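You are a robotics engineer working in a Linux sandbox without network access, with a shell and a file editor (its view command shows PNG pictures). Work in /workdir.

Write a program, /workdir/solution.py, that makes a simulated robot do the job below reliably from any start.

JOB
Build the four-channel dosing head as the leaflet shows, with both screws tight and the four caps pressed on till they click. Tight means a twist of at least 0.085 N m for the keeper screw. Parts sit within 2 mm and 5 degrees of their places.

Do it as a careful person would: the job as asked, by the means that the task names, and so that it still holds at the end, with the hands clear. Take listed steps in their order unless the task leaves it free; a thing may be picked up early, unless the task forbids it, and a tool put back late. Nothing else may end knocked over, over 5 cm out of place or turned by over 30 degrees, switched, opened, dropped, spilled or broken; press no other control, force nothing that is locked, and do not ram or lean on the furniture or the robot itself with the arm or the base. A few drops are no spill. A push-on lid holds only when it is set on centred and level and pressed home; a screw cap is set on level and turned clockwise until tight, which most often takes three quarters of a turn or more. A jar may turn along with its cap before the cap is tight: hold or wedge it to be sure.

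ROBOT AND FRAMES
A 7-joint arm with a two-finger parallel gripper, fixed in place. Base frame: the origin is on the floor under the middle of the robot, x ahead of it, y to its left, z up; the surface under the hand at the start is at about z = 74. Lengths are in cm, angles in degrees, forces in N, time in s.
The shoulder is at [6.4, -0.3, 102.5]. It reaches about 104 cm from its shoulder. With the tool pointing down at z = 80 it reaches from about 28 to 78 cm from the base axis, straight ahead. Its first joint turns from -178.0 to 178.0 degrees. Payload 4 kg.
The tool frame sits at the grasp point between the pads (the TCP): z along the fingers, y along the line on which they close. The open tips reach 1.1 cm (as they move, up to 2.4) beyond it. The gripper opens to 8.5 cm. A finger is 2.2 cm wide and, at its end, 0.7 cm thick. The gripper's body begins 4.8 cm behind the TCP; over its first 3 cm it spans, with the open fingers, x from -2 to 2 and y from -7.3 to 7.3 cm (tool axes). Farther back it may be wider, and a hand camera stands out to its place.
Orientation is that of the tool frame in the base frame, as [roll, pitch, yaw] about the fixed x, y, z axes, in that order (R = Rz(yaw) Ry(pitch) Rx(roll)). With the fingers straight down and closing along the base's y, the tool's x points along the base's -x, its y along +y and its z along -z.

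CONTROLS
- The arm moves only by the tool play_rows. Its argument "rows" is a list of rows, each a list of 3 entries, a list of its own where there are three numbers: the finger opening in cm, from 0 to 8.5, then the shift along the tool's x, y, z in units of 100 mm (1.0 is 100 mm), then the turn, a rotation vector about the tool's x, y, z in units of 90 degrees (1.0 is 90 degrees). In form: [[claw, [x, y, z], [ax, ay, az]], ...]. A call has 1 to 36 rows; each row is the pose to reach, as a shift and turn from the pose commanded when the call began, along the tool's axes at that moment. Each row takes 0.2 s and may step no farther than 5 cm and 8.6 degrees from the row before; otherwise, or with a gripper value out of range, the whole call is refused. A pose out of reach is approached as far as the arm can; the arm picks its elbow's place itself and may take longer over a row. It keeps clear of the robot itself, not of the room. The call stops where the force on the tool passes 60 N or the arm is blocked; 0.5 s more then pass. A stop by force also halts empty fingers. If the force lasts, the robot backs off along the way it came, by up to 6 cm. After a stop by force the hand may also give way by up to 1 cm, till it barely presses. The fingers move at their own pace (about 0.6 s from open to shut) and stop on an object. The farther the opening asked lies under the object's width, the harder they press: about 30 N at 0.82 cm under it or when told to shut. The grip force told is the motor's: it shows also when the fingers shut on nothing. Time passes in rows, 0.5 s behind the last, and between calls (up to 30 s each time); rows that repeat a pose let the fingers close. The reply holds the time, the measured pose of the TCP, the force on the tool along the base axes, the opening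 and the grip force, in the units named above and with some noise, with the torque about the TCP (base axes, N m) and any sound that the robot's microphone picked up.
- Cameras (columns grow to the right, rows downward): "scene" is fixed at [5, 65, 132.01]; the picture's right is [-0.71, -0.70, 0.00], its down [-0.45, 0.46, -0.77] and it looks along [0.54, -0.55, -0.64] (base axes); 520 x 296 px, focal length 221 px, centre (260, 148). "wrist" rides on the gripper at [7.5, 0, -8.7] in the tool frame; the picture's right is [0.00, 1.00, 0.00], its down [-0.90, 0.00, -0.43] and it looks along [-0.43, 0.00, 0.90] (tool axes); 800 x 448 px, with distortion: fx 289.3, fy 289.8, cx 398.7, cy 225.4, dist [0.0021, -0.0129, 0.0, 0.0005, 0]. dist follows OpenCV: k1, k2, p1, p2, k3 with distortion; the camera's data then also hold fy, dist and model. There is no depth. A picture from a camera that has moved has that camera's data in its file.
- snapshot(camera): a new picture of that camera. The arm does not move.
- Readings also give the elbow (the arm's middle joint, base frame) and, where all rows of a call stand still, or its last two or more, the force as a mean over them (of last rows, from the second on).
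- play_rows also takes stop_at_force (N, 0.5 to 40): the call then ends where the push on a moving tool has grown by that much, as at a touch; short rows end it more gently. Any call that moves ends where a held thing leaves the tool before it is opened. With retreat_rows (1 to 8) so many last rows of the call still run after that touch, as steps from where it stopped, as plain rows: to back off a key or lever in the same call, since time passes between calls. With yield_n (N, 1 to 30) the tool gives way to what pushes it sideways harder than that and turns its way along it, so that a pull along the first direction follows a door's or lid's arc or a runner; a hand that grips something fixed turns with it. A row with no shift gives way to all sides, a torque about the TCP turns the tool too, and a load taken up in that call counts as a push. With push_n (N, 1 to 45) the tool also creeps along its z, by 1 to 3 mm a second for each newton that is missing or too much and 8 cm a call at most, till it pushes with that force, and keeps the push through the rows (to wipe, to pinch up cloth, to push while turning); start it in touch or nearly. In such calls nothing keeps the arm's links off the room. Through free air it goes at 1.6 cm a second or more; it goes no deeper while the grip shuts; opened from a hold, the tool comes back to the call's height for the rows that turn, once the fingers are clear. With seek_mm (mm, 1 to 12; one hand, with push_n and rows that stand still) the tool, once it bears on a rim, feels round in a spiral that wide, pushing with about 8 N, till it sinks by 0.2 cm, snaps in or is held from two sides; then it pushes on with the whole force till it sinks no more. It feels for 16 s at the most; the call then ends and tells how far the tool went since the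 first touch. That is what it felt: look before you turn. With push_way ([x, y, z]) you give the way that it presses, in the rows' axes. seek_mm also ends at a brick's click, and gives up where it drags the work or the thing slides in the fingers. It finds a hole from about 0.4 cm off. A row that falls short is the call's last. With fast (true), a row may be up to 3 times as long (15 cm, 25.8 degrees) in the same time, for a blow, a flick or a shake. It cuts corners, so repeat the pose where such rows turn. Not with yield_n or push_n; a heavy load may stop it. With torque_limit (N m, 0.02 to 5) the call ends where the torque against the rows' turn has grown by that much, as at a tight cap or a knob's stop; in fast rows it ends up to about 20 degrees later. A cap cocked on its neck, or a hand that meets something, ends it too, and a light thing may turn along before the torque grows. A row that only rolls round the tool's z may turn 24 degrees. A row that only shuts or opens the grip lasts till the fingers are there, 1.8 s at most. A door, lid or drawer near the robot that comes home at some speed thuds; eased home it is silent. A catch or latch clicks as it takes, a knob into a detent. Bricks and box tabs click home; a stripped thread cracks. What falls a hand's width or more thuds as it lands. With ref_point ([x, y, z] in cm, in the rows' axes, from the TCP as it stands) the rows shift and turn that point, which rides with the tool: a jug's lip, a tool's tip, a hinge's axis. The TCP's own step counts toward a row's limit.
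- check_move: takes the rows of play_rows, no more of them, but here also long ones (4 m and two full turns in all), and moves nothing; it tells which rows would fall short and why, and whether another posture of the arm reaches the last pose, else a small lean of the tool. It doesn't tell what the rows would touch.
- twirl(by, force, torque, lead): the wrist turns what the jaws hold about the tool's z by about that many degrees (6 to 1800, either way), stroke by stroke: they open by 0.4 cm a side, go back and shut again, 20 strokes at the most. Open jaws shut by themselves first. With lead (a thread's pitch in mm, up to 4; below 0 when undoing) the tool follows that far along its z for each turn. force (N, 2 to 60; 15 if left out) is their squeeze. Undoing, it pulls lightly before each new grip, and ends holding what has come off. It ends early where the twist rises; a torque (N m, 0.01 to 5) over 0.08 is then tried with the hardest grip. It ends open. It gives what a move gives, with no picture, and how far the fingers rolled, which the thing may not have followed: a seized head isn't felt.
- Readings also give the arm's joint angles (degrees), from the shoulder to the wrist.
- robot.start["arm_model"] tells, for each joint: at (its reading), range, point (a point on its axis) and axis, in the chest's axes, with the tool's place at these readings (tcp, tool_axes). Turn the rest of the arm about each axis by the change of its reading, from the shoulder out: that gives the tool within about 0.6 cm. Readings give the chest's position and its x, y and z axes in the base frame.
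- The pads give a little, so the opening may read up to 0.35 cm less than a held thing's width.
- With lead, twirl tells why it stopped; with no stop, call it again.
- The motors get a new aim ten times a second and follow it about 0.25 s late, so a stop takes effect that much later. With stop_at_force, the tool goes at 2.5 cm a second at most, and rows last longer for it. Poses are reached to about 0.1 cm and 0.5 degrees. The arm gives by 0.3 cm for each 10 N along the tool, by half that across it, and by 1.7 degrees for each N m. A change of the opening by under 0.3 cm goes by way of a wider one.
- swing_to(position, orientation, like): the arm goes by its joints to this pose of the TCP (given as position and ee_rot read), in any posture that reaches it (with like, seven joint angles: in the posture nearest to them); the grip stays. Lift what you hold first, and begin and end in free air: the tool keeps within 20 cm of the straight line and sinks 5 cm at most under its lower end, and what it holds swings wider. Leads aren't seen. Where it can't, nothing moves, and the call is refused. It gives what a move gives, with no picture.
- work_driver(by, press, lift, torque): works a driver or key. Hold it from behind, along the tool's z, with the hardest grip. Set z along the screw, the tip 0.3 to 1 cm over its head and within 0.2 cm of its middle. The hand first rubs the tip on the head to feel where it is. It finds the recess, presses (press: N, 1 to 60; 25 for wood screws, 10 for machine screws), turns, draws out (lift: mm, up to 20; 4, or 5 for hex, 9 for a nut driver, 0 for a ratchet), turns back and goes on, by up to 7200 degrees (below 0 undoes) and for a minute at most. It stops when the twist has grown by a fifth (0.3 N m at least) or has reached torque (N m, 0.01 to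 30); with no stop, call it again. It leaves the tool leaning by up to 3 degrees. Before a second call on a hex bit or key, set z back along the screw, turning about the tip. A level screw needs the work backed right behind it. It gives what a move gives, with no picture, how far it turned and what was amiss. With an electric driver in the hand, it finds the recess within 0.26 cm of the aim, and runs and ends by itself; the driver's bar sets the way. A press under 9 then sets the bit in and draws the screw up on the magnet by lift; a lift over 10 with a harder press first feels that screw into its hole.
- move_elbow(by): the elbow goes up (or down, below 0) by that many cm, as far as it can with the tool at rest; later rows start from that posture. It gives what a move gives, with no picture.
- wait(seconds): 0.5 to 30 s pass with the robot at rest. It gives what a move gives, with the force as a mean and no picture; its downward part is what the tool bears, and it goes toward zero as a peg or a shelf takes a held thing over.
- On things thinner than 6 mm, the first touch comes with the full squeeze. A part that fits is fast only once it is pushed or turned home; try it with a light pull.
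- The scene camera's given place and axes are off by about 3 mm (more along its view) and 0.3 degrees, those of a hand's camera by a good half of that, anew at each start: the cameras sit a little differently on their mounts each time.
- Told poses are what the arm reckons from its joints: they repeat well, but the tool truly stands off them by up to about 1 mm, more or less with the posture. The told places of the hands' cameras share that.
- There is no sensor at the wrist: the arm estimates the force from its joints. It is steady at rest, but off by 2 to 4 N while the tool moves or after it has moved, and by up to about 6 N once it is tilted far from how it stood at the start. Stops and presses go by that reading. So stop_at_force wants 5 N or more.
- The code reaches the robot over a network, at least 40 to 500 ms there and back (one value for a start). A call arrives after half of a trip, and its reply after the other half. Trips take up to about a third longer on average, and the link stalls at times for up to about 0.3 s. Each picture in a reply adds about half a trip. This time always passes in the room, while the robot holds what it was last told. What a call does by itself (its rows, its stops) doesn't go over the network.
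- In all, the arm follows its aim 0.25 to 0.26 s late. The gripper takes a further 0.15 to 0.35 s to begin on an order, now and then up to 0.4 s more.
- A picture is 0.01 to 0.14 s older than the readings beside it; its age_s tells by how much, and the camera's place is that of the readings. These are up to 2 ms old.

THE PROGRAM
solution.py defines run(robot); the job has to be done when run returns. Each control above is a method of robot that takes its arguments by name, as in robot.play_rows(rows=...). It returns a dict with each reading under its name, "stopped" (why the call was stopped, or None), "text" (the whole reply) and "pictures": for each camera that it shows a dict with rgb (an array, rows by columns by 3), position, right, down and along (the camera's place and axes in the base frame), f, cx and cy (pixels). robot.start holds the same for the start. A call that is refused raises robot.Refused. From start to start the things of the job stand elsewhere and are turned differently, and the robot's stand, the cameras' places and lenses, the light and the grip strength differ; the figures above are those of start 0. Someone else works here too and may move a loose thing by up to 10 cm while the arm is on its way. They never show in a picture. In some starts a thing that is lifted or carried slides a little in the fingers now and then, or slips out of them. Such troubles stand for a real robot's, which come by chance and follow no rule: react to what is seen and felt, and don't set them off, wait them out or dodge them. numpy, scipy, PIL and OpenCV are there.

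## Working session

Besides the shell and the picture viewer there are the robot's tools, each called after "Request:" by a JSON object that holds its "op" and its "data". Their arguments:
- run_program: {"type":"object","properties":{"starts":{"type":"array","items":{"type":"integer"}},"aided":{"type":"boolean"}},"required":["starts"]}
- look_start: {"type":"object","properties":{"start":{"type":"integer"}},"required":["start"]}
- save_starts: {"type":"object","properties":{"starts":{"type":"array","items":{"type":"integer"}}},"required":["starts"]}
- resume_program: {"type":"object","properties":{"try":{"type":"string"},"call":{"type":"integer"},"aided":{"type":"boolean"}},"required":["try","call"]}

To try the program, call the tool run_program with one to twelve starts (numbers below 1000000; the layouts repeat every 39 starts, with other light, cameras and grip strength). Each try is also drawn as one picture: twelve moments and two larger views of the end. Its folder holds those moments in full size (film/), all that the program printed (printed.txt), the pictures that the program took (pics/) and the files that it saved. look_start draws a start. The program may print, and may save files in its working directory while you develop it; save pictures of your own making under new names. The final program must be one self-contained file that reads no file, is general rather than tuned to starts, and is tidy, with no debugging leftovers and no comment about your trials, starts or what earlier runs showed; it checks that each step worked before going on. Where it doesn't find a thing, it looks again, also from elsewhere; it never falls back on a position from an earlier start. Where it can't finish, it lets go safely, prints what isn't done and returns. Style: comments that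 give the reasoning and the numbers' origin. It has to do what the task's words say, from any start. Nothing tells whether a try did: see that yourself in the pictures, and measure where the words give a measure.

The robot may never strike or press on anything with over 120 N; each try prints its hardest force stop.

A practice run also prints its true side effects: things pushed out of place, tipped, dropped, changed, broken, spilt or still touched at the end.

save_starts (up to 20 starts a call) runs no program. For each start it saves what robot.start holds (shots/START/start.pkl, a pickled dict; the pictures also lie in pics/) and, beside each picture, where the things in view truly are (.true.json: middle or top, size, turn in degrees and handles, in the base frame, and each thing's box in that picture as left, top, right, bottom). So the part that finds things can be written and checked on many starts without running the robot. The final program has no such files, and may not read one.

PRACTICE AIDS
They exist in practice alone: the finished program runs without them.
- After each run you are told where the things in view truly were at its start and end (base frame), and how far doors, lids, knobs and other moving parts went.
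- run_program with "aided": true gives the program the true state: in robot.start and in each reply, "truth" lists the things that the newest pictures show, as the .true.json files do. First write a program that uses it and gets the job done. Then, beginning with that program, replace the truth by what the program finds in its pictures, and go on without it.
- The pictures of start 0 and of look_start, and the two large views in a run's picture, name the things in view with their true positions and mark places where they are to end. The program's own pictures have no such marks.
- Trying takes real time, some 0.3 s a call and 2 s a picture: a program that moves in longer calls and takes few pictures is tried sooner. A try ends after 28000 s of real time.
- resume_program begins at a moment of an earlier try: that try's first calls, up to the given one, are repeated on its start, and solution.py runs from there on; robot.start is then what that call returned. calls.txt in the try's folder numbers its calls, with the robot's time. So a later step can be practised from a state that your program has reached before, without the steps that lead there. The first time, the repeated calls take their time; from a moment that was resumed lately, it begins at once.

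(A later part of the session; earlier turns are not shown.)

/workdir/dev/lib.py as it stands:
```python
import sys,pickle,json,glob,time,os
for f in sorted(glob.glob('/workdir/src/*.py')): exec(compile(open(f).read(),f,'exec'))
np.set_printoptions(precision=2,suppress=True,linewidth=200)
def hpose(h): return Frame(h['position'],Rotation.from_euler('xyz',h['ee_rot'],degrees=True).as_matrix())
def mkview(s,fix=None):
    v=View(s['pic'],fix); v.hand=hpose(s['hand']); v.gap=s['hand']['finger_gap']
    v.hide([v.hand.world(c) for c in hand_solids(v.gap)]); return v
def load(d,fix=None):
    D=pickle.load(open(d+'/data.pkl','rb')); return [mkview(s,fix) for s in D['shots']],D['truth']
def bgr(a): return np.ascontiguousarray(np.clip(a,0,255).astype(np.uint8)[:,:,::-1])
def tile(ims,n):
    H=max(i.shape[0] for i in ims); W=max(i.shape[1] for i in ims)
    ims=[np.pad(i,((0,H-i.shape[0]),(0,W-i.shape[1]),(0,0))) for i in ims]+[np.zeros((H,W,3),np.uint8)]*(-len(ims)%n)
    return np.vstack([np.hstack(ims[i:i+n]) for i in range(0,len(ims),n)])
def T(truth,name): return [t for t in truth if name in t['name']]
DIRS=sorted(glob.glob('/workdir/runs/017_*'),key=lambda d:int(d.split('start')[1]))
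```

View /workdir/runs/027_start101/film.png

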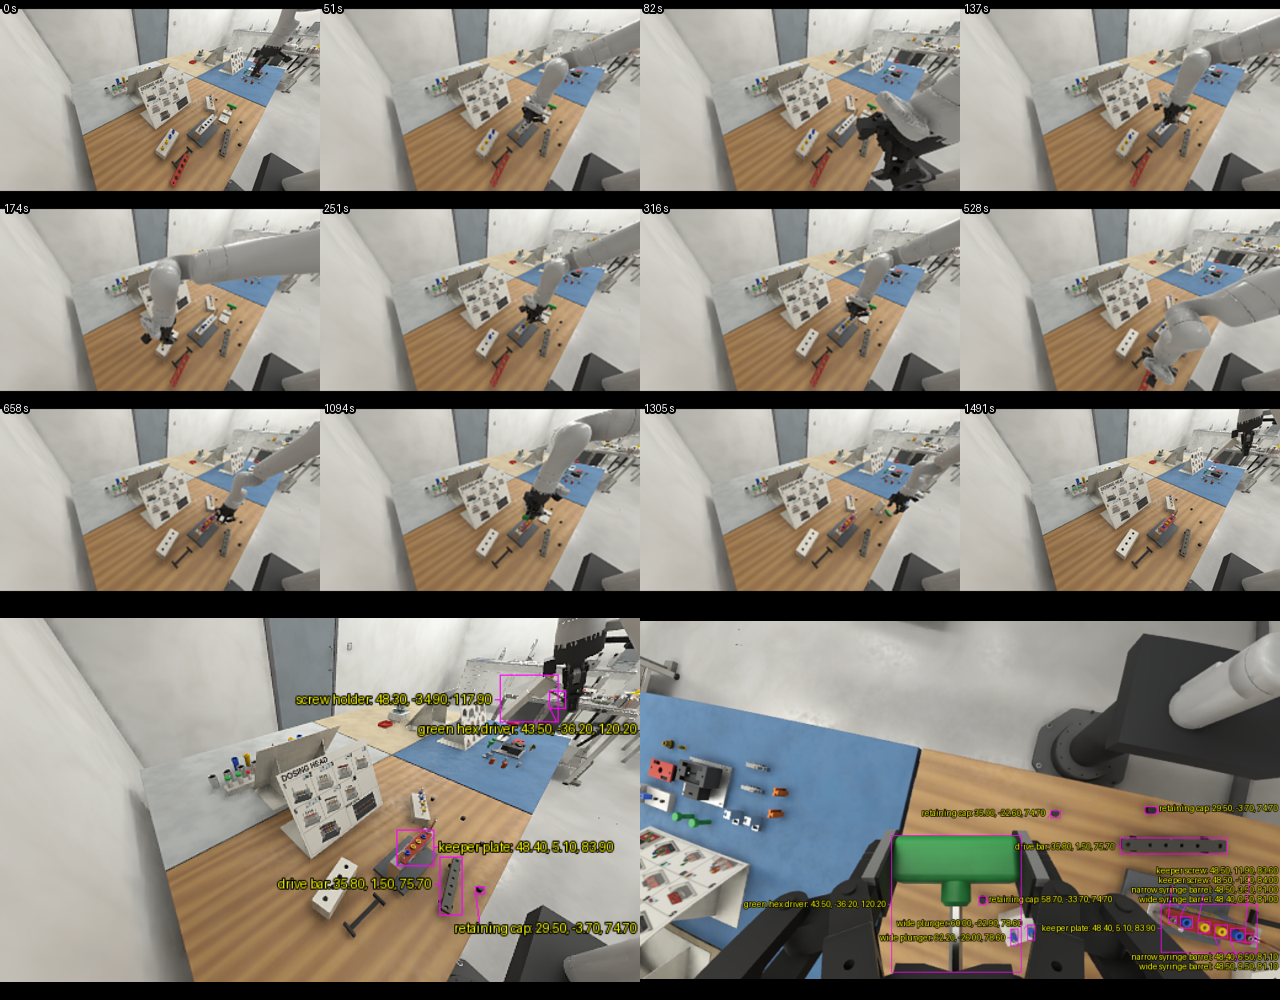

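```bash
cd /workdir && cat src/i_handle.py && sed -n '/== driver/,$p' runs/027_start101/log.txt | cut -c1-200 | sed -n '50,70p'
```

```text
# ---------------------------------------------------------------- picking up and putting down
MARGIN = 1.2      # the fingers open this much wider than what they take or leave
TOO_TIGHT = 8.0   # the crowding of a hand whose body is 0.6 cm from something


class Handler(Cell):
    def __init__(self, robot):
        super().__init__(robot)
        self.source = None  # where the last upright part was taken from
        self.sure = False   # whether the held part was taken standing, which places it best in the fingers
        self.taken = []     # the places that have been emptied since the last survey
        self.astray = False   # whether a part may be somewhere else than the chart has it

    def grasp_pose(self, kind, part, yaw, pitch, offset):
        """The tool's pose for a grip given in the part's frame, and how far it had to be raised to clear the floor."""
        R = part.R @ tool_down(yaw, pitch)
        # The pads square a slab that is rolled by up to 11 degrees against them, so the hand can stay more level.
        R = R @ turn([-np.clip(np.degrees(np.arcsin(R[2, 1])), -8, 8) * np.sign(R[2, 2]), 0, 0])
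        depth = min(kind.depth, kind.floor - HALF_PAD * abs(np.sin(np.radians(pitch))))   # a leaning tip dips with one corner
        tips = part.world([offset, 0, -depth])
        lowest = tips[2] - np.abs(R[2, :2]) @ [HALF_PAD, (kind.width + MARGIN) / 2 + 0.7]
        raised = max(self.floor_under(tips) + 0.03 - lowest, 0)
        return Frame(tips + UP * raised - R[:, 2] * tip_reach(kind.width), R), raised

    def choose_grip(self, kind, part):
        """The grip that the arm reaches, with the most room round the hand and the least lean."""
        hand, costs = self.hand, {}
        for yaw, pitch, offset in itertools.product(range(0, 360, 10 if kind.round else 180), kind.pitches, kind.offsets):
            pose, raised = self.grasp_pose(kind, part, yaw, pitch, offset)
            over_rod = pitch > 15 and offset * flat(yaw)[0] < 0   # on the stand, such a hand would lean onto a rod
            if hand.reaches(pose) and hand.reaches(pose.shifted(UP * max(kind.stroke + 1, 4))) and not over_rod:
                costs[yaw, pitch, offset] = (self.crowding(pose, kind.width + MARGIN) + 10 * raised + (pitch / 12) ** 2
                                             + abs(offset) / 2 + (hand.posture(pose)[6] / 150) ** 2)
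        grip = min(costs, key=costs.get, default=None)
        dbg("grip", grip, costs.get(grip))  #dbg
        return grip if grip and self.room(self.grasp_pose(kind, part, *grip)[0].world(body_points(3.0))) > 0 else None

    def overlook(self, part, grasp):
        """A pose near the grasp from which the camera looks straight down on the part."""
        aside, probes = at_height(part.p - grasp.world(CAMERA), 0), self.probes()
        for height in range(6, 24, 2):
            pose = self.hand.within_reach(grasp.shifted(aside + UP * height))
            if all(self.room(q.world(probes)) > 1.5 for q in straight(pose, grasp.shifted(UP * height), 2.0) + [pose]):
                break
        return pose

    def resting(self, kind, part):
        """Two pictures give a height to 0.3 cm only; a level part that is so near a known support rests on it."""
        floor = self.floor_under(part.p)
        for z in np.add(kind.rest, [floor] if floor > self.bench.p[2] else [floor, floor + REST_HEIGHT]):
            if abs(part.p[2] - z) < 0.45 and angle(part.R[:, 2], UP) < 6 and abs(part.R[2, 0]) < 0.02:
                return Frame(at_height(part.p, z), spin(part.yaw))
        return part

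    def take_hold(self, kind, part, point):
        """Shut the fingers on a point of a part; they centre it and square the part to their pads."""
        held = self.hand.pose.inverse() @ part
        R = held.R @ spin(heading(held.R[1]) - 90) if kind.round else held.R
        pinched = held.world(point) * [1, 0, 1]
        across = np.abs(R[1, :2 if kind.long else 3]).argmax()
        R = shortest_turn(R[:, across], vec(0, np.sign(R[1, across]), 0)) @ R
        self.kind, self.held, self.sure = kind, Frame(pinched - R @ point, R), False
        if not self.astray:   # what it has hidden so far is not new
            for view in self.stock.views:
                view.hide([part.world(solid) for solid in kind.solids])
        return self.hand.grip()

    def pick(self, kind, part):
        """Measure an upright part from close by and take it. Returns False if it is not there like that."""
        hand = self.hand
        self.chart.forget(part.world(kind.points))
        self.taken.append(part.p)
        grip = self.choose_grip(kind, part)
        if grip is None:
            return False
        hand.opening = kind.width + MARGIN
        self.travel(self.overlook(part, self.grasp_pose(kind, part, *grip)[0]))
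        above = hand.look()
        part, agree = fit([above], part, kind.shape, kind.slack, (0.6, 0.3, 0.15))
        dbg("above", round(agree, 2), part.p, rotvec(part.R).round(1), "INVERTED" * int(kind.upside_down([above], part)))  #dbg
        if agree < GOOD_FIT or kind.upside_down([above], part):
            return False
        hover = self.grasp_pose(kind, part, *grip)[0].shifted(UP * (3.0 + kind.top / 2))
        over = hand.within_reach(Frame(at_height(hover.p, hand.pose.p[2]), hover.R))
        hand.follow(straight(hand.pose, over, 2.5) + straight(over, hover, 2.5) + [hover])
        near = hand.look()
        if fit([near], part, kind.shape, kind.slack, (0.3, 0.12))[1] < GOOD_FIT - 0.1:
            dbg("not near", fit([near], part, kind.shape, kind.slack, (0.3, 0.12))[1])  #dbg
            return False
        part = self.resting(kind, fit([above, near], part, kind.shape, kind.slack, (0.3, 0.12))[0])
        truth(kind.name, part)  #dbg
        grasp = self.grasp_pose(kind, part, *grip)[0]
        hand.land(grasp.shifted(UP * (kind.depth + 0.5)), vec(0, 0, 2), 0.09)
        hand.feel(UP * (grasp.p[2] - hand.pose.p[2]), 0.15, 7)
        deep_enough = hand.pose.p[2] - grasp.p[2] < kind.depth / 2
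        if not (deep_enough and self.take_hold(kind, part, vec(grip[2], 0, 0)) and -0.4 < hand.gap - kind.width < 0.4):
            dbg("bad grip", deep_enough, hand.gap)  #dbg
            self.release(kind.width)
            return False
        self.source, self.sure = hand.pose @ self.held, True
        dbg("gripped", hand.gap, self.held.p, hand.reply["ft_force"])  #dbg
        hand.rise(kind.stroke + 1.0, 1.0)
        return True

    def release(self, width):
        self.hand.open(min(width + MARGIN, WIDE_OPEN))
        self.hand.rise(4.0, 1.0)

    def best_yaw(self, kind, held, target, yaws):
        """The yaw about its own axis at which a held part is best lowered to a target, and the cost of that."""
        hand, gap = self.hand, max(kind.width, self.hand.gap * self.hand.holding) + MARGIN

        def cost(yaw):
            pose = target @ Frame([0, 0, 0], spin(yaw)) @ held.inverse()
            if not (hand.reaches(pose) and hand.reaches(pose.shifted(UP * (kind.stroke + 2)))):
                return np.inf
            return max(self.crowding(pose.shifted(UP * z), gap) for z in (0, 3, 6)) + 0.3 * (hand.posture(pose)[6] / 150) ** 2

        return min((cost(yaw), yaw) for yaw in yaws)[::-1]

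    def pose_for(self, target):
        return target @ self.held.inverse()

    def aim_at(self, target, yaws):
        """The target, turned as the held part is best lowered to it."""
        yaw, cost = self.best_yaw(self.kind, self.held, target, yaws)
        dbg("yaw", yaw, round(cost, 2))  #dbg
        if cost == np.inf:
            raise Trouble("the %s cannot be brought to its place in this grip" % self.kind.name)
        return target @ Frame([0, 0, 0], spin(yaw))

    def lower(self, target):
        """Feel the held part down into a place. Returns whether it got there; if not, it is drawn out again."""
        hand, kind, goal = self.hand, self.kind, self.pose_for(target)
        along_pads = unit(np.cross(goal.R[:, 1], UP))

        def short():
            return hand.pose.p[2] - goal.p[2]

        def home():
            return short() < kind.shortfall or hand.clicked

        def poke(aside):
            if short() < kind.stroke + 0.6:
                hand.rise(kind.stroke + 0.8 - short(), 0.5)
            hand.land(goal.shifted(UP * (kind.stroke + 0.8) + along_pads * aside), self.held.world([0, 0, -kind.length]))
            # The edges that it may catch on come within the first 2.8 cm, so that stretch goes slowly.
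            if not hand.feel(-UP * min(short() + 0.3, 2.8), 0.08, 6) and short() > 0.3:
                hand.feel(-UP * (short() + 0.3), 0.16, 6)
            dbg("down", round(short(), 2), bool(hand.reply["stopped"]), aside)  #dbg
            return short()

        # The pads centre a part across them but not along them. Feeling round on a flat rim would swing a long
        # part in the fingers, so one that is not surely placed is first tried at a few places along them.
        hand.clicked = False
        left = {aside: poke(aside) for aside in (0, 0.27, -0.27, 0.54, -0.54, 0.81, -0.81)[:1 if self.sure else 5 + 2 * kind.long] if not home()}
        if len(left) > 1 and not home():
            poke(np.mean([aside for aside in left if left[aside] < min(left.values()) + 0.15]))
        for _ in range(2):
            if not home():
                hand.play([hand.pose] * 3, push_n=8, seek_mm=3, push_way=(-hand.pose.R[2]).tolist())
                dbg("seek", round(short(), 2))  #dbg
                hand.feel(-UP * max(short() + 0.3, 0.1), 0.12, 7)
                dbg("down", round(short(), 2), bool(hand.reply["stopped"]))  #dbg
        if home():
            return True
        hand.rise(kind.stroke + 1.5 - short(), 0.5)
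        self.sure = False
        return False

    def inspect_driver(self, goal):
        """Hold the driver over bare wood, turned as for the goal, and measure where its tip is in the fingers."""
        hand, R = self.hand, goal.R
        probes, eye = self.probes() @ R.T, R @ CAMERA
        end = self.held.world(grid((-1, 1), (-1, 1), (-1, 0, 2)) + DRIVER.tip) @ R.T
        rays = (end - eye) / np.maximum(eye[2] - end[:, 2:], 3.0)

        def clutter(p):
            behind = [p + eye + rays * (p[2] + eye[2] - self.bench.p[2] - h) for h in (0.3, 2, 4)]
            return (10 * np.maximum(2.0 - self.clearance(np.concatenate(behind)), 0).mean()
                    - 10 * self.chart.bare[self.chart.cell(behind[0])].mean() + (norm(p - hand.pose.p) + norm(p - goal.p) + p[2]) / 25)

        # The spots keep away from the bench's front edge.
        spots = self.bench.world(grid(range(-30, 31, 3), range(0, 19, 3), np.array([6, 12, 18]) - probes[:, 2].min()))
        spot = next((p for p in sorted(spots, key=clutter) if hand.reaches(Frame(p, R)) and self.room(p + probes) > 2), None)
        self.travel(goal.shifted(UP * (DRIVER.stroke + 4)) if spot is None else Frame(spot, R))
        view, axes = hand.look(), np.abs(self.held.R.T)
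        was = self.held  #dbg
        # It may have slid or swung between the pads, but not across them; last, its shaft is fitted by itself.
        for shape, slack, reaches, least in (
                (DRIVER.whole_shape, np.r_[axes @ (0.25, 0.03, 0.25), axes @ (1, 6 if self.sure else 1.5, 1)], (0.9, 0.5, 0.25, 0.12), GOOD_FIT - 0.15),
                (DRIVER.tip_shape, (0, 0, 0, 1, 1.5, 0), (0.4, 0.2, 0.1), GOOD_FIT)):
            part, agree = fit([view], hand.pose @ self.held, shape, slack, reaches)
            if agree > least:
                self.held = hand.pose.inverse() @ part
            dbg("inspected", round(agree, 2), was.local(self.held.p), rotvec(was.R.T @ self.held.R).round(1))  #dbg
        truth(DRIVER.name, hand.pose @ self.held)  #dbg
1240 c332 p89  snatched 6.05 [-0.4, 0.8, 2.0]
1248 c334 p89  free place [ 40.  -13.    0.9] [-73.  55.   0.  96. -45.  57. 148.]
1259 c336 p89  set down [-0.08 -0.15  0.9 ] stopped in row 18: the force on the tool changed by as much as was asked; the commanded pose now lies on the row's line, as far along as the tool got
1283 c345 p92  examined 0.54 3 [ 33.57 -36.    75.7 ] [-0.74 -0.67 -0.06] [0.   0.27 0.33 0.54 0.  ]
1283 c345 p92  snatch 0.0 (-138.07260702829416, array([0., 0., 0.])) 5.98 [-0.  -0.  -1.1] [-0. -0.  3.] [-51.  41.   0. 105.   0.  34. -87.]
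1314 c349 p92  snatched 6.05 [-1.3, 0.3, 0.7]
1317 c351 p92  free place [ 40.   -13.     0.91] [-46.  43.   0. 105.   8.  32. -98.]
1324 c353 p92  set down [-0.07 -0.06  0.53] stopped in row 22: the force on the tool changed by as much as was asked; the commanded pose now lies on the row's line, as far along as the tool got
1350 c362 p95  examined 0.55 3 [ 34.88 -34.95  74.95] [-0.79 -0.45 -0.41] [0.   0.32 0.36 0.55 0.  ]
1350 c362 p95  snatch 0.0 (29.370967678254004, array([0., 0., 0.])) 5.98 [-0.  -0.  -1.1] [-0. -0.  3.] [-49.  42.   0. 104.   0.  34.  79.]
1384 c366 p95  snatched 6.02 [-0.3, 0.2, 0.5]
1387 c368 p95  free place [ 43.   -13.     0.89] [-40.  55.   0.  83.  21.  61.  36.]
1392 c370 p95  set down [ 0.1 -0.2  2. ] stopped in row 7: the force on the tool changed by as much as was asked; the commanded pose now lies on the row's line, as far along as the tool got
1415 c379 p98  examined 0.59 3 [ 35.53 -37.87  74.76] [-0.73 -0.12 -0.68] [0.   0.33 0.2  0.59 0.  ]
1415 c379 p98  snatch 0.0 (-170.5016984719, array([0., 0., 0.])) 5.99 [-0.  -0.  -1.1] [-0. -0.  3.] [ -51.   44.    0.   98.    0.   37. -119.]
1447 c383 p98  snatched 6.02 [-0.5, 0.5, 1.2]
1450 c385 p98  free place [ 43.   -13.     0.89] [ -34.   66.    0.   67.   28.   81. -150.]
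1454 c386 p98     > play_rows stopped in row 15: the force on the tool passed its limit at 60 N (the readings are from after the stop); the commanded pose is now the measured one
1454 c386 p98  TROUBLE a move fell short: stopped in row 15: the force on the tool passed its limit at 60 N (the readings are from after the stop); the commanded pose is now the measured one [ 37.71 -
1466 c389 p98  REGRIP
1466 c389 p98  yaw 0 inf
```

```bash
cd /workdir && cat dev/crop.py | head -30; cd dev && python crop.py 027_start101:75,76,77,78,87,89 full
```

```text
from lib import *
def shot(run,n):
    d=glob.glob('/workdir/runs/%s'%run)[0]
    s=[json.loads(l) for l in open(d+'/shots.jsonl')][n-1]
    f=sorted(glob.glob(d+'/pics/*_wrist.png'),key=lambda f:int(os.path.basename(f).split('_')[0]))[n][:-4]; pic=json.load(open(f+'.json')); pic['rgb']=cv2.imread(f+'.png')[:,:,::-1]
    s['pic']=pic; return s
if __name__=='__main__':
    ims=[]; full='full' in sys.argv
    for a in sys.argv[1:]:
        if ':' not in a: continue
        run,ns=a.split(':')
        for n in ns.split(','):
            im=bgr(balanced(shot(run,int(n))['pic']['rgb'].astype(np.float32)))
            ims.append(im if full else cv2.resize(im[150:330,340:460],None,fx=2.5,fy=2.5,interpolation=cv2.INTER_CUBIC))
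    cv2.imwrite('/workdir/v/a.png',tile(ims,2 if full else 5))
```

View /workdir/v/a.png

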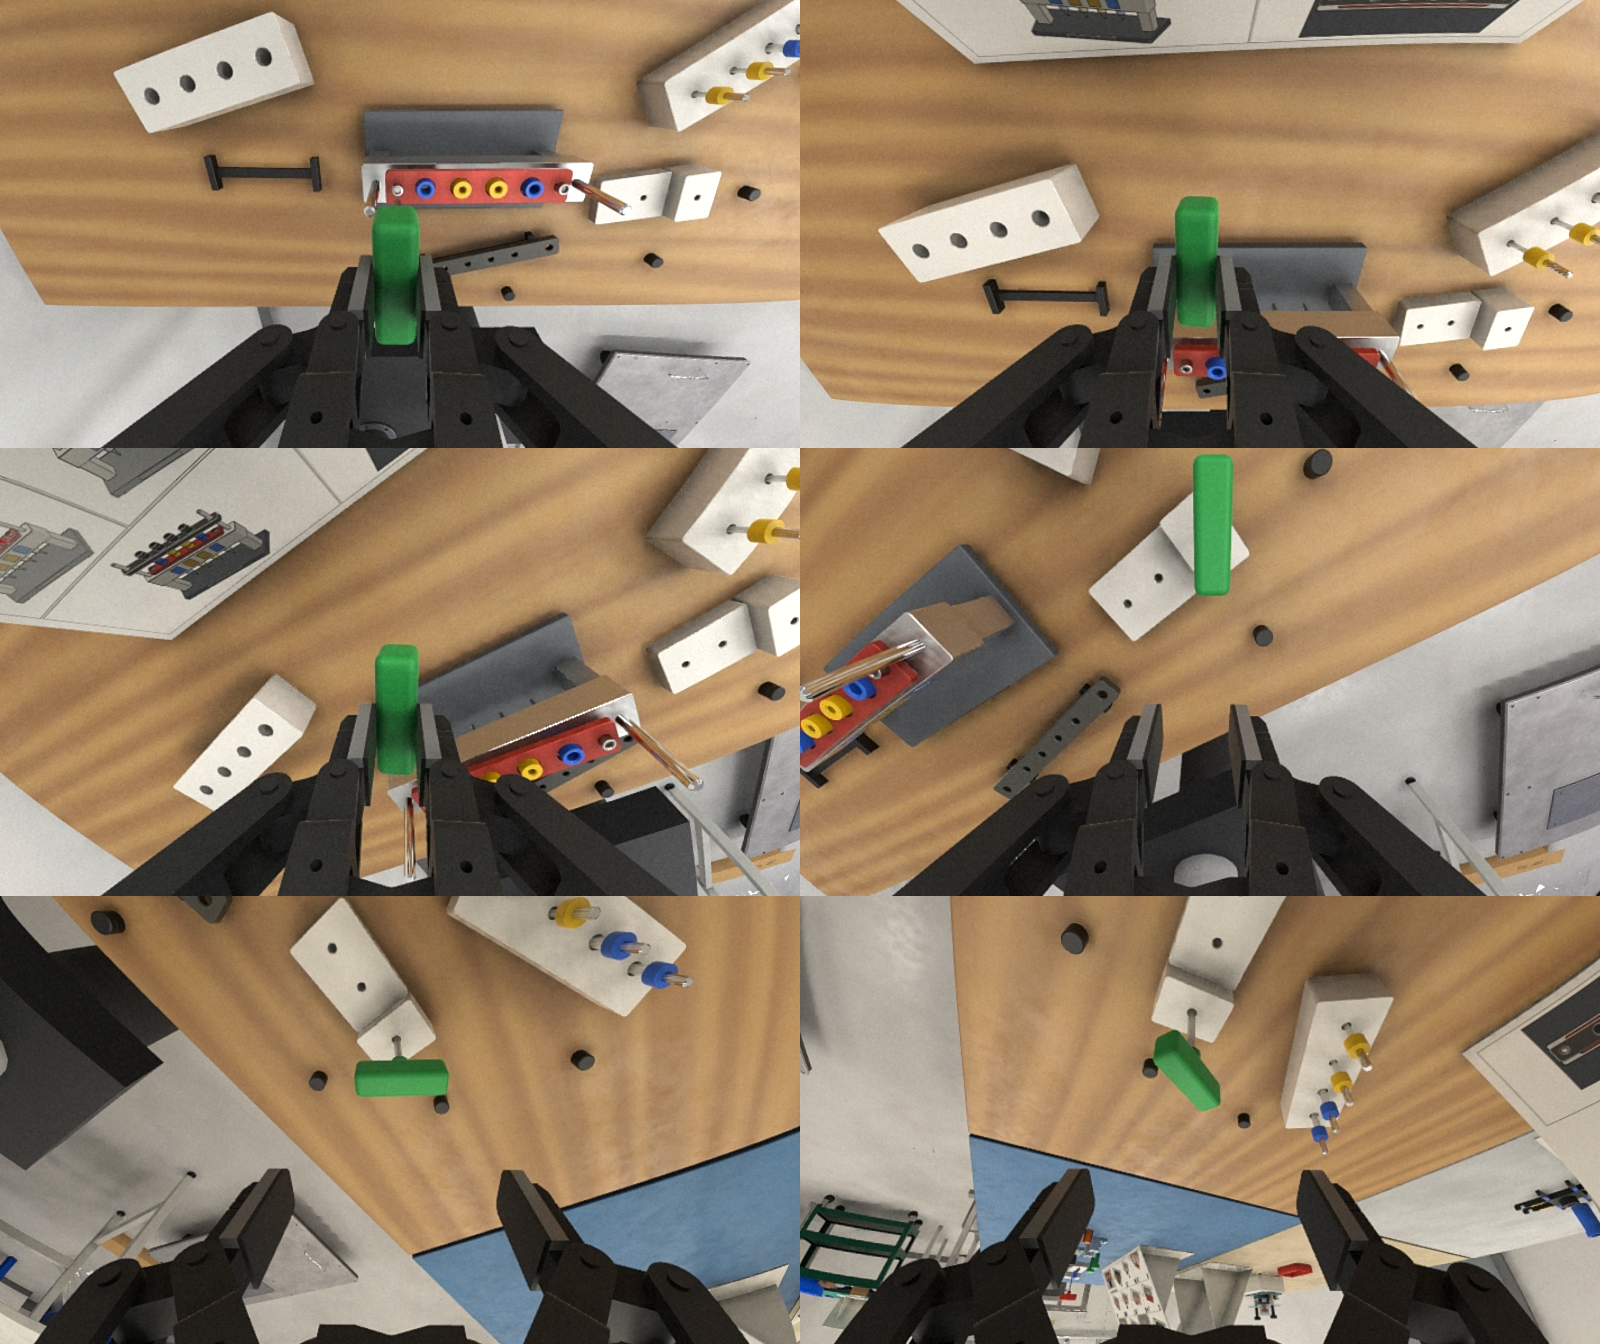

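```bash
cd /workdir && sed -n 1,400p src/g_parts.py
```

```text
# ---------------------------------------------------------------- the parts
def on_axis(*depths):
    return [-UP * depth for depth in depths]


class Kind:
    """A kind of part. Its frame lies on top of its head, the piece that is gripped; z is up as it goes in.

    width    across the grip                      depth   how far down the fingertips go
    floor    how far down they may go at most     length  down to its lowest point
    rest     its height over the bench at first   seat    its height over the beam when it is home
    stroke   how far it goes in"""
    round, long = True, False
    body = ()                          # head and body are lists of convex solids
    along = 2                          # its long axis
    offsets = (0.0,)                   # places along its x where it may be gripped
    pitches = (0, 7, 14, 20, 26, 32)   # how far the hand may lean about the fingers' closing line
    slack = (0.6, 0.6, 0.1, 0, 0, 0)   # how far a sighting may be off, as fit takes it
    shortfall = 0.55                   # it may be let go this far above its seat, which allows for a slide in the fingers
    top, touch_gap, press = 0.0, 0.0, 6   # its top's height, and the opening and force that it is pressed home with
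    # When it has fallen: the slope of its axis on a level floor, the points at which it may be taken, and for
    # the grip that stands it up, the depth at which the pads end and the least lean toward its tip.
    rise, holds, pinch, least_pitch = 0, (), 0.0, 45
    most_skew = 90                     # how far from square to the fingers it may lie when they close on it
    least_match = 0.45                 # true poses match by 0.52 or more, chance edges by under 0.4

    @property
    def solids(self):
        return list(self.head) + list(self.body)

    def points(self):
        return np.concatenate([filled(solid[::1 + len(solid) // 24], 0.4) for solid in self.solids])

    @property
    def middle(self):
        """The middle of its head."""
        return UP * self.head[0][:, 2].min() / 2

    def core(self):
        """Points well inside its head."""
        return self.middle + 0.8 * (filled(self.head[0][::5], 0.4) - self.middle)

    @property
    def blob(self):
        """The middle of what shows of it in the chart."""
        return self.middle

    def shape(self, view, frame):
        """What it is measured by where it stands."""
        return [(silhouette(view, frame, self.head, self.body), self.tint)]

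    def whole_shape(self, view, frame):
        """What it is measured by when it lies anyhow, on anything."""
        return self.shape(view, frame) + [(silhouette(view, frame, self.body, self.head), unlike)] * bool(self.body)

    def lyings(self, way):
        """The ways it may lie on a level floor; way is the heading of its lump in the chart."""
        return [lying(yaw, self.rise) for yaw in range(0, 360, 6)] + [np.eye(3), FLIP] * (not self.long)

    def leanings(self, way):
        """The ways it may lie on other things."""
        return [lying(yaw, rise) for yaw in range(0, 360, 8) for rise in (-40, -25, -10, 4, 18, 32, 46)]

    def match(self, views, frame, shape):
        """The share of its outline that pictures bear out, where they show its colour; a third of them may be blocked."""
        colour = [materials(view.colour(frame.world(self.core)))[self.material].mean() for view in views]
        shares = [fit([view], frame, shape, [0] * 6, (0.12,))[1] for view in views] * ramp(np.array(colour), 0.1, 0.6)
        return np.sort(shares)[len(views) // 3:].mean()

    def upside_down(self, views, frame):
        return False

    def is_upright(self, part):
        return angle(part.R[:, 2], UP) < 14

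    def turned(self, part, rotation):
        """The part turned about the middle of its head."""
        return Frame(part.world(self.middle) - rotation @ part.R @ self.middle, rotation @ part.R)

    def reversed(self, part):
        return self.turned(part, turn(part.R[:, 0] * 180))

    def settled(self, views, part):
        """Pictures give a slope to 10 degrees only; a part that is so nearly on end stands."""
        for rest in (UP, -UP):
            if angle(part.R[:, 2], rest) < (14 if self.long else 22):
                part = self.turned(part, shortest_turn(part.R[:, 2], rest))
        return part

    def standing(self, chart, points):
        return [Frame(at_height(p, chart.bench.p[2] + self.rest)) for p in points]


class Barrel(Kind):
    long, shortfall, most_skew = True, 1.5, 62
    width, depth, floor, length, rest, seat, stroke = 1.44, 1.2, 1.4, 7.7, 8.1, 1.7, 6.0
    head = (drum(0.72, -1.4, 0), drum(0.9, -1.7, -1.4))   # neck and flange
    body = (drum(0.62, -6.2, -1.7), drum(0.17, -7.7, -6.2))   # the clear tube and the needle
    rise, holds, pinch = 3, on_axis(0.7, 3.0, 5.2), 0.85

    def __init__(self, colour):
        self.material, self.name = colour, colour + " barrel"
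        self.tint = {"blue": blueness, "yellow": yellowness}[colour]

    def sightings(self, chart):
        # A barrel's neck is centred 7 cm over the bench, a plunger's collar 6 cm.
        return self.standing(chart, [p for p in chart.blobs(self.material) if p[2] - chart.bench.p[2] > 6.5])


class Plunger(Kind):
    long, shortfall, most_skew = True, 1.5, 62
    width, depth, floor, length, rest, seat, stroke, top = 1.48, 1.1, 1.2, 6.4, 6.8, 2.9, 5.2, 1.95
    head = (drum(0.75, -1.2, 0),)
    rise, holds, pinch = 4, on_axis(0.6, -1.3, 3.0, 5.8), 1.15

    def __init__(self, colour):
        self.material, self.name = colour, colour + " plunger"
        self.tint, piston = {"blue": (blueness, 0.39), "yellow": (yellowness, 0.26)}[colour]
        self.body = (drum(piston, -6.4, -5.8), drum(piston - 0.05, -5.8, -1.2), drum(0.31, 0, self.top))

    def sightings(self, chart):
        return self.standing(chart, [p for p in chart.blobs(self.material) if 4.5 < p[2] - chart.bench.p[2] <= 6.5])


class Screw(Kind):
    name, material = "screw", "steel"
    width, depth, floor, length, rest, seat, stroke = 1.0, 0.75, 1.0, 2.1, 2.1, 2.0, 1.0
    head, body = (drum(0.5, -0.6, 0),), (drum(0.3, -2.1, -0.6),)
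    blob = vec(0, 0, -0.7)
    rise, holds, pinch, least_pitch = 10, on_axis(0.3, 1.3), 0.7, 53

    def shape(self, view, frame):
        return [(rim(0.48, n=32), unwooden)]   # only the head's top: its sides mirror what is around

    def whole_shape(self, view, frame):
        return [(silhouette(view, frame, self.solids, spacing=1.0), unlike)]

    def leanings(self, way):
        return [lying(yaw, rise) for yaw in range(0, 360, 15) for rise in (-15, 10, 35, 60)]

    def sightings(self, chart):
        return self.standing(chart, [p for p, black in chart.spots("steel", 1.8, 0.5) if black < 0.45])


class Cap(Kind):
    name, material, press = "cap", "black", 12
    width, depth, floor, length, rest, seat, stroke = 1.6, 1.05, 1.3, 1.5, 1.5, 5.4, 1.0
    head = (drum(0.8, -1.5, 0),)
    tint = staticmethod(dull)
    holds, pinch, least_pitch = on_axis(0.75), 0.62, 57
    least_match = 0.65   # the ends of the black rests match by up to 0.5, a cap by 0.85 or more

    def whole_shape(self, view, frame):
        return [(silhouette(view, frame, self.head), unlike)]   # the stand's base is nearly as dark

    def leanings(self, way):
        return [np.eye(3)] + [lying(yaw, rise) for yaw in range(0, 360, 15) for rise in (0, 40)]

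    def settled(self, views, part):
        part = super().settled(views, part if part.R[2, 2] > 0 else self.reversed(part))
        return self.reversed(part) if self.upside_down(views, part) else part

    def upside_down(self, views, frame):
        """Then its bore shows, at about 0.6 of the rim's brightness."""
        if not self.is_upright(frame):
            return False
        shade = [[view.colour(frame.world(rim(r).points)).mean() for r in (0.15, 0.6)] for view in views]
        return np.mean([bore / (face + 1) for bore, face in shade]) < 0.8

    def sightings(self, chart):
        return self.standing(chart, [p for p, black in chart.spots("black", 1.0, 0.8) if black > 0.5])


class Slab(Kind):
    """A long part, gripped across its middle; it may lie aslant on something."""
    round, along, most_skew = False, 0, 15
    offsets = (0.0, -1.5, 1.5, -3.0, 3.0)

    def is_upright(self, part):
        return abs(part.R[2, 1]) < 0.6   # its two faces are alike

    def settled(self, views, part):
        return part

    def lyings(self, way):
        return [spin(way + yaw) @ turn([roll, 0, 0]) for yaw in range(-9, 10, 3) for roll in (0, 90)]

    def leanings(self, way):
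        return [spin(way + yaw) @ turn([0, pitch, 0]) @ turn([roll, 0, 0])
                for yaw in (-6, -3, 0, 3, 6) for pitch in range(-48, 49, 6) for roll in (-50, -22, 0, 22, 50)]

    def sightings(self, chart):
        score, frame = chart.slab(self.material, self.span, self.width, self.levels)
        if score < 0.3:
            return []
        views = [v for v in chart.views if v.sees(frame.p) and unit(v.cam.p - frame.p)[2] > 0.75]
        frame = frame.shifted(-self.middle)
        return [fit(views, frame, self.shape, np.multiply(self.slack, 2), (1.0, 0.6, 0.3))[0]] if views else []


class Plate(Slab):
    name, material, span, levels = "keeper plate", "red", 15.8, (0.3, 0.8, 1.3, 1.8)
    width, depth, floor, length, rest, seat, stroke = 3.0, 0.58, 0.6, 0.6, 0.6, 0.9, 1.4
    head = (block(15.8, 3.0, -0.6, 0, 0.4),)
    slack = (0.6, 0.6, 0.4, 5, 3, 3)
    holds = grid((0, -3, 3, -6.5, 6.5), (0,), (-0.3,))
    touch_gap = 1.8   # the fingertips pass the barrels' necks

    def shape(self, view, frame):
        return [(silhouette(view, frame, self.head), redness), (openings(view, frame, CHANNELS, 0.8, 0.6), redness)]


class Bar(Slab):
    name, material, span, levels = "drive bar", "black", 20.0, (0.7, 1.7)
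    width, depth, floor, length, rest, seat, stroke = 2.4, 0.85, 0.92, 1.0, 1.0, 3.9, 3.5
    head = (block(20, 2.4, -1.0, 0, 0.3),)
    slack = (0.6, 0.6, 0.4, 0.5, 3, 3)   # its narrow top tells little of its roll
    holds = grid((0, -3, 3, -6, 6, -9, 9), (0,), (-0.5,))
    touch_gap = 1.0   # the fingertips pass the plungers' stems

    def shape(self, view, frame):
        return [(rectangle(20, 2.4), greyness), (holes(CHANNELS, 0.4) + holes(RODS, 0.5), greyness)]

    def whole_shape(self, view, frame):
        facing = unit(frame.local(view.cam.p))[2]
        face = 0.0 if facing > 0 else -self.length
        rims = holes(CHANNELS, 0.4, face) + holes(RODS, 0.5, face)
        return [(silhouette(view, frame, self.head), unlike), (rims if abs(facing) > 0.4 else Outline([]), greyness)]


class Driver(Slab):
    name, material, span, levels = "hex driver", "green", 6.0, (10.0,)
    long, along, shortfall, most_skew = True, 2, 1.5, 62
    width, depth, floor, length, rest, stroke = 1.8, 2.2, 3.0, 10.78, 11.1, 3.1
    head = (block(6, 1.8, -2.2, 0, 0.3, 0.3), drum(0.55, -3.2, -2.2))   # handle and hub
    body = (drum(0.23, -10.78, -3.2),)
    tip = vec(0, 0, -10.78)
    tint = staticmethod(greenness)
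    offsets, pitches = (0.0,), (0,)
    slack = (0.6, 0.6, 0.1, 0, 0, 3)
    rise, holds, pinch = 0, on_axis(1.1, 2.8, 4.5), 2.0
    is_upright, settled, leanings = Kind.is_upright, Kind.settled, Kind.leanings

    def tip_shape(self, view, frame):
        return [(silhouette(view, frame, self.body, self.head, 1.0), unlike)]

    def lyings(self, way):
        """Flat, on its tip and one end of its handle, or upside down on its handle."""
        return (Kind.lyings(self, way) + [lying(yaw, 18) @ spin(90) for yaw in range(0, 360, 6)]
                + [spin(yaw) @ FLIP for yaw in range(0, 180, 6)])


BARRELS = {colour: Barrel(colour) for colour in ("blue", "yellow")}
PLUNGERS = {colour: Plunger(colour) for colour in ("blue", "yellow")}
PLATE, SCREW, DRIVER, BAR, CAP = Plate(), Screw(), Driver(), Bar(), Cap()
COLOURS = ("blue", "yellow", "yellow", "blue")   # the leaflet: wide syringes outside, narrow ones inside
```

```bash
cd /workdir && cat src/b_view.py | sed -n 1,190p; cat dev/lib.py | head -30
```

```text
# ---------------------------------------------------------------- colours
WOOD = vec(170, 132, 90)   # pictures are balanced so that the bench shows this colour


def balanced(rgb):
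    """Take out the colour cast and the exposure, going by the wooden bench."""
    red, green, blue = rgb[::4, ::4].reshape(-1, 3).T
    brown = (red > 1.1 * green) & (red < 1.6 * green) & (green > 1.15 * blue) & (green < 1.9 * blue) & (red > 60)
    if brown.sum() < 300:
        return rgb
    return rgb * (WOOD / np.median([red[brown], green[brown], blue[brown]], axis=1)).astype(np.float32)


def ramp(x, zero, one):
    return np.clip((x - zero) / (one - zero), 0, 1)


def materials(rgb):
    """How far each pixel is of each material, 0 to 1. Colour ratios hold in the shade too; wood has
    log(red / green) = 0.25 and log(green / blue) = 0.38, and the limits lie between it and the paints."""
    red, green, blue = np.moveaxis(np.log(np.maximum(rgb, 0) + 8), -1, 0)
    rg, gb, warmth = red - green, green - blue, red - blue
    plain = ramp(warmth, 0.48, 0.28) * ramp(warmth, -0.5, -0.3) * ramp(np.abs(rg), 0.35, 0.25)
    return {"wood": ramp(warmth, 0.34, 0.44) * ramp(rg, 0.52, 0.42) * ramp(gb, 0.7, 0.6) * ramp(rgb[..., 0], 45, 65),
            "yellow": ramp(gb, 0.55, 1.0) * ramp(rg, 0.55, 0.45) * ramp(rg, -0.1, 0.0) * ramp(rgb[..., 0], 50, 70),
            "blue": ramp(warmth, -0.4, -0.9) * ramp(gb, 0.0, -0.15),
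            "red": ramp(rg, 0.48, 0.62) * ramp(gb, 0.5, 0.35) * ramp(rgb[..., 0], 50, 70),
            "green": ramp(rg, -0.15, -0.35) * ramp(gb, 0.05, 0.2),
            "black": np.maximum(plain * ramp(rgb[..., 0], 125, 100), ramp(rgb.max(-1), 60, 45)),
            "steel": plain}


# Tints: measures of a colour that are high on a part and low beside it, for finding its edges.
def bright(c):
    return c[..., 2]


def dull(c):
    return -c[..., 0]


def unwooden(c):
    """Steel, grey or white against wood; a ratio, so that the edges of shadows do not show."""
    return 100 * (c[..., 2] + 15) / (np.maximum(c[..., 0], 0) + 15)


def greyness(c):
    """The bar's grey top against wood, shadow and black alike."""
    return 2 * c[..., 2] - c[..., 0]


def blueness(c):
    return c[..., 2] - c[..., 0]


def yellowness(c):
    return c[..., 1] - 1.45 * c[..., 2]


def redness(c):
    return c[..., 0] - 1.6 * c[..., 1]


def greenness(c):
    return c[..., 1] - c[..., 0]


def unlike(c):
    """Any colour against that at the outer end of each line; hue counts more than shade, which shadows change."""
    logs = np.log(np.maximum(c, 0) + 30)
    change = logs - logs[..., -1:, :]
    shade = change.mean(-1)
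    return 50 * np.tanh(np.hypot(np.linalg.norm(change - shade[..., None], axis=-1) / 0.25, shade / 0.6))


# ---------------------------------------------------------------- pictures
class View:
    """One picture with its camera; fix is the correction of the told camera pose."""

    def __init__(self, picture, fix=None):
        self.rgb = balanced(np.asarray(picture["rgb"], np.float32))
        axes = np.array([picture["right"], picture["down"], picture["along"]], float).T
        self.told = Frame(picture["position"], Rotation.from_matrix(axes).as_matrix())
        self.cam = self.told @ fix if fix else self.told
        self.focal = vec(picture["f"], picture.get("fy", picture["f"]))
        self.centre = vec(picture["cx"], picture["cy"])
        self.dist = np.array(picture.get("dist", np.zeros(5)), float)
        self.free = np.pad(np.ones(np.array(self.rgb.shape[:2]) - 4, np.uint8), 2)   # 0 where the room is hidden

    def outside(self, solids):
        """The mask of what convex solids (corner points in the base frame) do not cover."""
        mask = np.ones_like(self.free)
        for corners in solids:
            hull = cv2.convexHull(np.rint(self.pixel(corners)).astype(np.int32))
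            cv2.fillConvexPoly(mask, hull, 0)
            cv2.polylines(mask, [hull], True, 0, 2)
        return mask

    def hide(self, solids):
        self.free &= self.outside(solids)

    def changes(self, old, level):
        """How far each pixel differs from an earlier picture taken from the same place."""
        rows, cols = np.indices(self.free.shape)
        uv = old.pixel(self.on_level(np.dstack([cols, rows]), level))
        now, then = (np.log(np.maximum(cv2.GaussianBlur(rgb, (0, 0), 0.7), 0) + 30) for rgb in (self.rgb, old.colour_at(uv)))
        # The pictures may lie a pixel apart, and the exposure may differ.
        then += np.median((now - then)[::8, ::8], axis=(0, 1))
        near = np.ones((3, 3), np.uint8)
        beyond = np.maximum(now - cv2.dilate(then, near), cv2.erode(then, near) - now).max(-1)
        return ramp(beyond, 0.05, 0.13) * self.lookup(old.free, uv, cv2.INTER_NEAREST)

    def pixel(self, points, cam=None):
        q = (cam or self.cam).local(points)
        depth = np.maximum(q[..., 2], 1e-3)
        # Far outside the picture the distortion polynomial folds back; clipping keeps such points outside.
        x, y = np.clip(q[..., 0] / depth, -1.7, 1.7), np.clip(q[..., 1] / depth, -1.1, 1.1)
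        k1, k2, p1, p2, k3 = self.dist
        r2 = x * x + y * y
        gain = 1 + r2 * (k1 + r2 * (k2 + r2 * k3))
        bent = np.stack([x * gain + 2 * p1 * x * y + p2 * (r2 + 2 * x * x),
                         y * gain + p1 * (r2 + 2 * y * y) + 2 * p2 * x * y], -1)
        return bent * self.focal + self.centre

    def ray(self, uv):
        K = np.array([[self.focal[0], 0, self.centre[0]], [0, self.focal[1], self.centre[1]], [0, 0, 1]])
        uv = np.asarray(uv, float)
        xy = cv2.undistortPoints(uv.reshape(-1, 1, 2), K, self.dist).reshape(-1, 2)
        return (np.c_[xy, np.ones(len(xy))] @ self.cam.R.T).reshape(uv.shape[:-1] + (3,))

    def on_level(self, uv, z):
        d = self.ray(uv)
        return self.cam.p + d * ((z - self.cam.p[2]) / d[..., 2:])

    @staticmethod
    def lookup(image, uv, mode):
        places = uv.reshape(len(uv) if uv.ndim > 2 else 1, -1, 2).astype(np.float32)
        out = cv2.remap(image, places, None, mode, borderMode=cv2.BORDER_CONSTANT, borderValue=0)
        return out.reshape(uv.shape[:-1] + image.shape[2:])

    def colour_at(self, uv):
        return self.lookup(self.rgb, uv, cv2.INTER_CUBIC)

    def free_at(self, uv):
        return self.lookup(self.free, uv, cv2.INTER_NEAREST) > 0

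    def colour(self, points):
        return self.colour_at(self.pixel(points))

    def sees(self, points):
        return self.free_at(self.pixel(points))

    def scale(self, point):
        """Pixels per cm at a point."""
        return self.focal[0] / self.cam.local(point)[2]


class Map:
    """A picture redrawn on a plane (a Frame's x-y plane), so that sizes can be given in cm."""

    def __init__(self, view, plane, half_x, half_y, res):
        self.plane, self.res, self.half = plane, res, vec(half_x, half_y)
        cols, rows = np.meshgrid(np.arange(int(2 * half_x * res) + 1), np.arange(int(2 * half_y * res) + 1))
        self.points = self.world(np.stack([cols, rows], -1))
        self.rgb = np.clip(view.colour(self.points), 0, 255)
        self.seen = view.sees(self.points)
        self.grey = self.rgb.mean(2)

    def world(self, col_row):
        xy = np.asarray(col_row, float) / self.res - self.half
        return self.plane.world(np.concatenate([xy, np.zeros(xy.shape[:-1] + (1,))], -1))

    def ring_mean(self, image, inner, outer):
        n = int(np.ceil(outer * self.res))
        r = np.hypot(*np.mgrid[-n:n + 1, -n:n + 1]) / self.res
        kernel = ((r >= inner) & (r <= outer)).astype(np.float32)
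        return cv2.filter2D(image.astype(np.float32), -1, kernel / kernel.sum())

    def peaks(self, score, least, apart, most=60):
        """Local maxima of a score image, best first, as (score, world point)."""
        top = ndimage.maximum_filter(score, size=int(2 * apart * self.res) | 1)
        rows, cols = np.nonzero((score >= top) & (score > least))
        order = np.argsort(-score[rows, cols])[:most]
        return [(float(score[rows[i], cols[i]]), self.points[rows[i], cols[i]]) for i in order]
import sys,pickle,json,glob,time,os
for f in sorted(glob.glob('/workdir/src/*.py')): exec(compile(open(f).read(),f,'exec'))
np.set_printoptions(precision=2,suppress=True,linewidth=200)
def hpose(h): return Frame(h['position'],Rotation.from_euler('xyz',h['ee_rot'],degrees=True).as_matrix())
def mkview(s,fix=None):
    v=View(s['pic'],fix); v.hand=hpose(s['hand']); v.gap=s['hand']['finger_gap']
    v.hide([v.hand.world(c) for c in hand_solids(v.gap)]); return v
def load(d,fix=None):
    D=pickle.load(open(d+'/data.pkl','rb')); return [mkview(s,fix) for s in D['shots']],D['truth']
def bgr(a): return np.ascontiguousarray(np.clip(a,0,255).astype(np.uint8)[:,:,::-1])
def tile(ims,n):
    H=max(i.shape[0] for i in ims); W=max(i.shape[1] for i in ims)
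    ims=[np.pad(i,((0,H-i.shape[0]),(0,W-i.shape[1]),(0,0))) for i in ims]+[np.zeros((H,W,3),np.uint8)]*(-len(ims)%n)
    return np.vstack([np.hstack(ims[i:i+n]) for i in range(0,len(ims),n)])
def T(truth,name): return [t for t in truth if name in t['name']]
DIRS=sorted(glob.glob('/workdir/runs/017_*'),key=lambda d:int(d.split('start')[1]))
```

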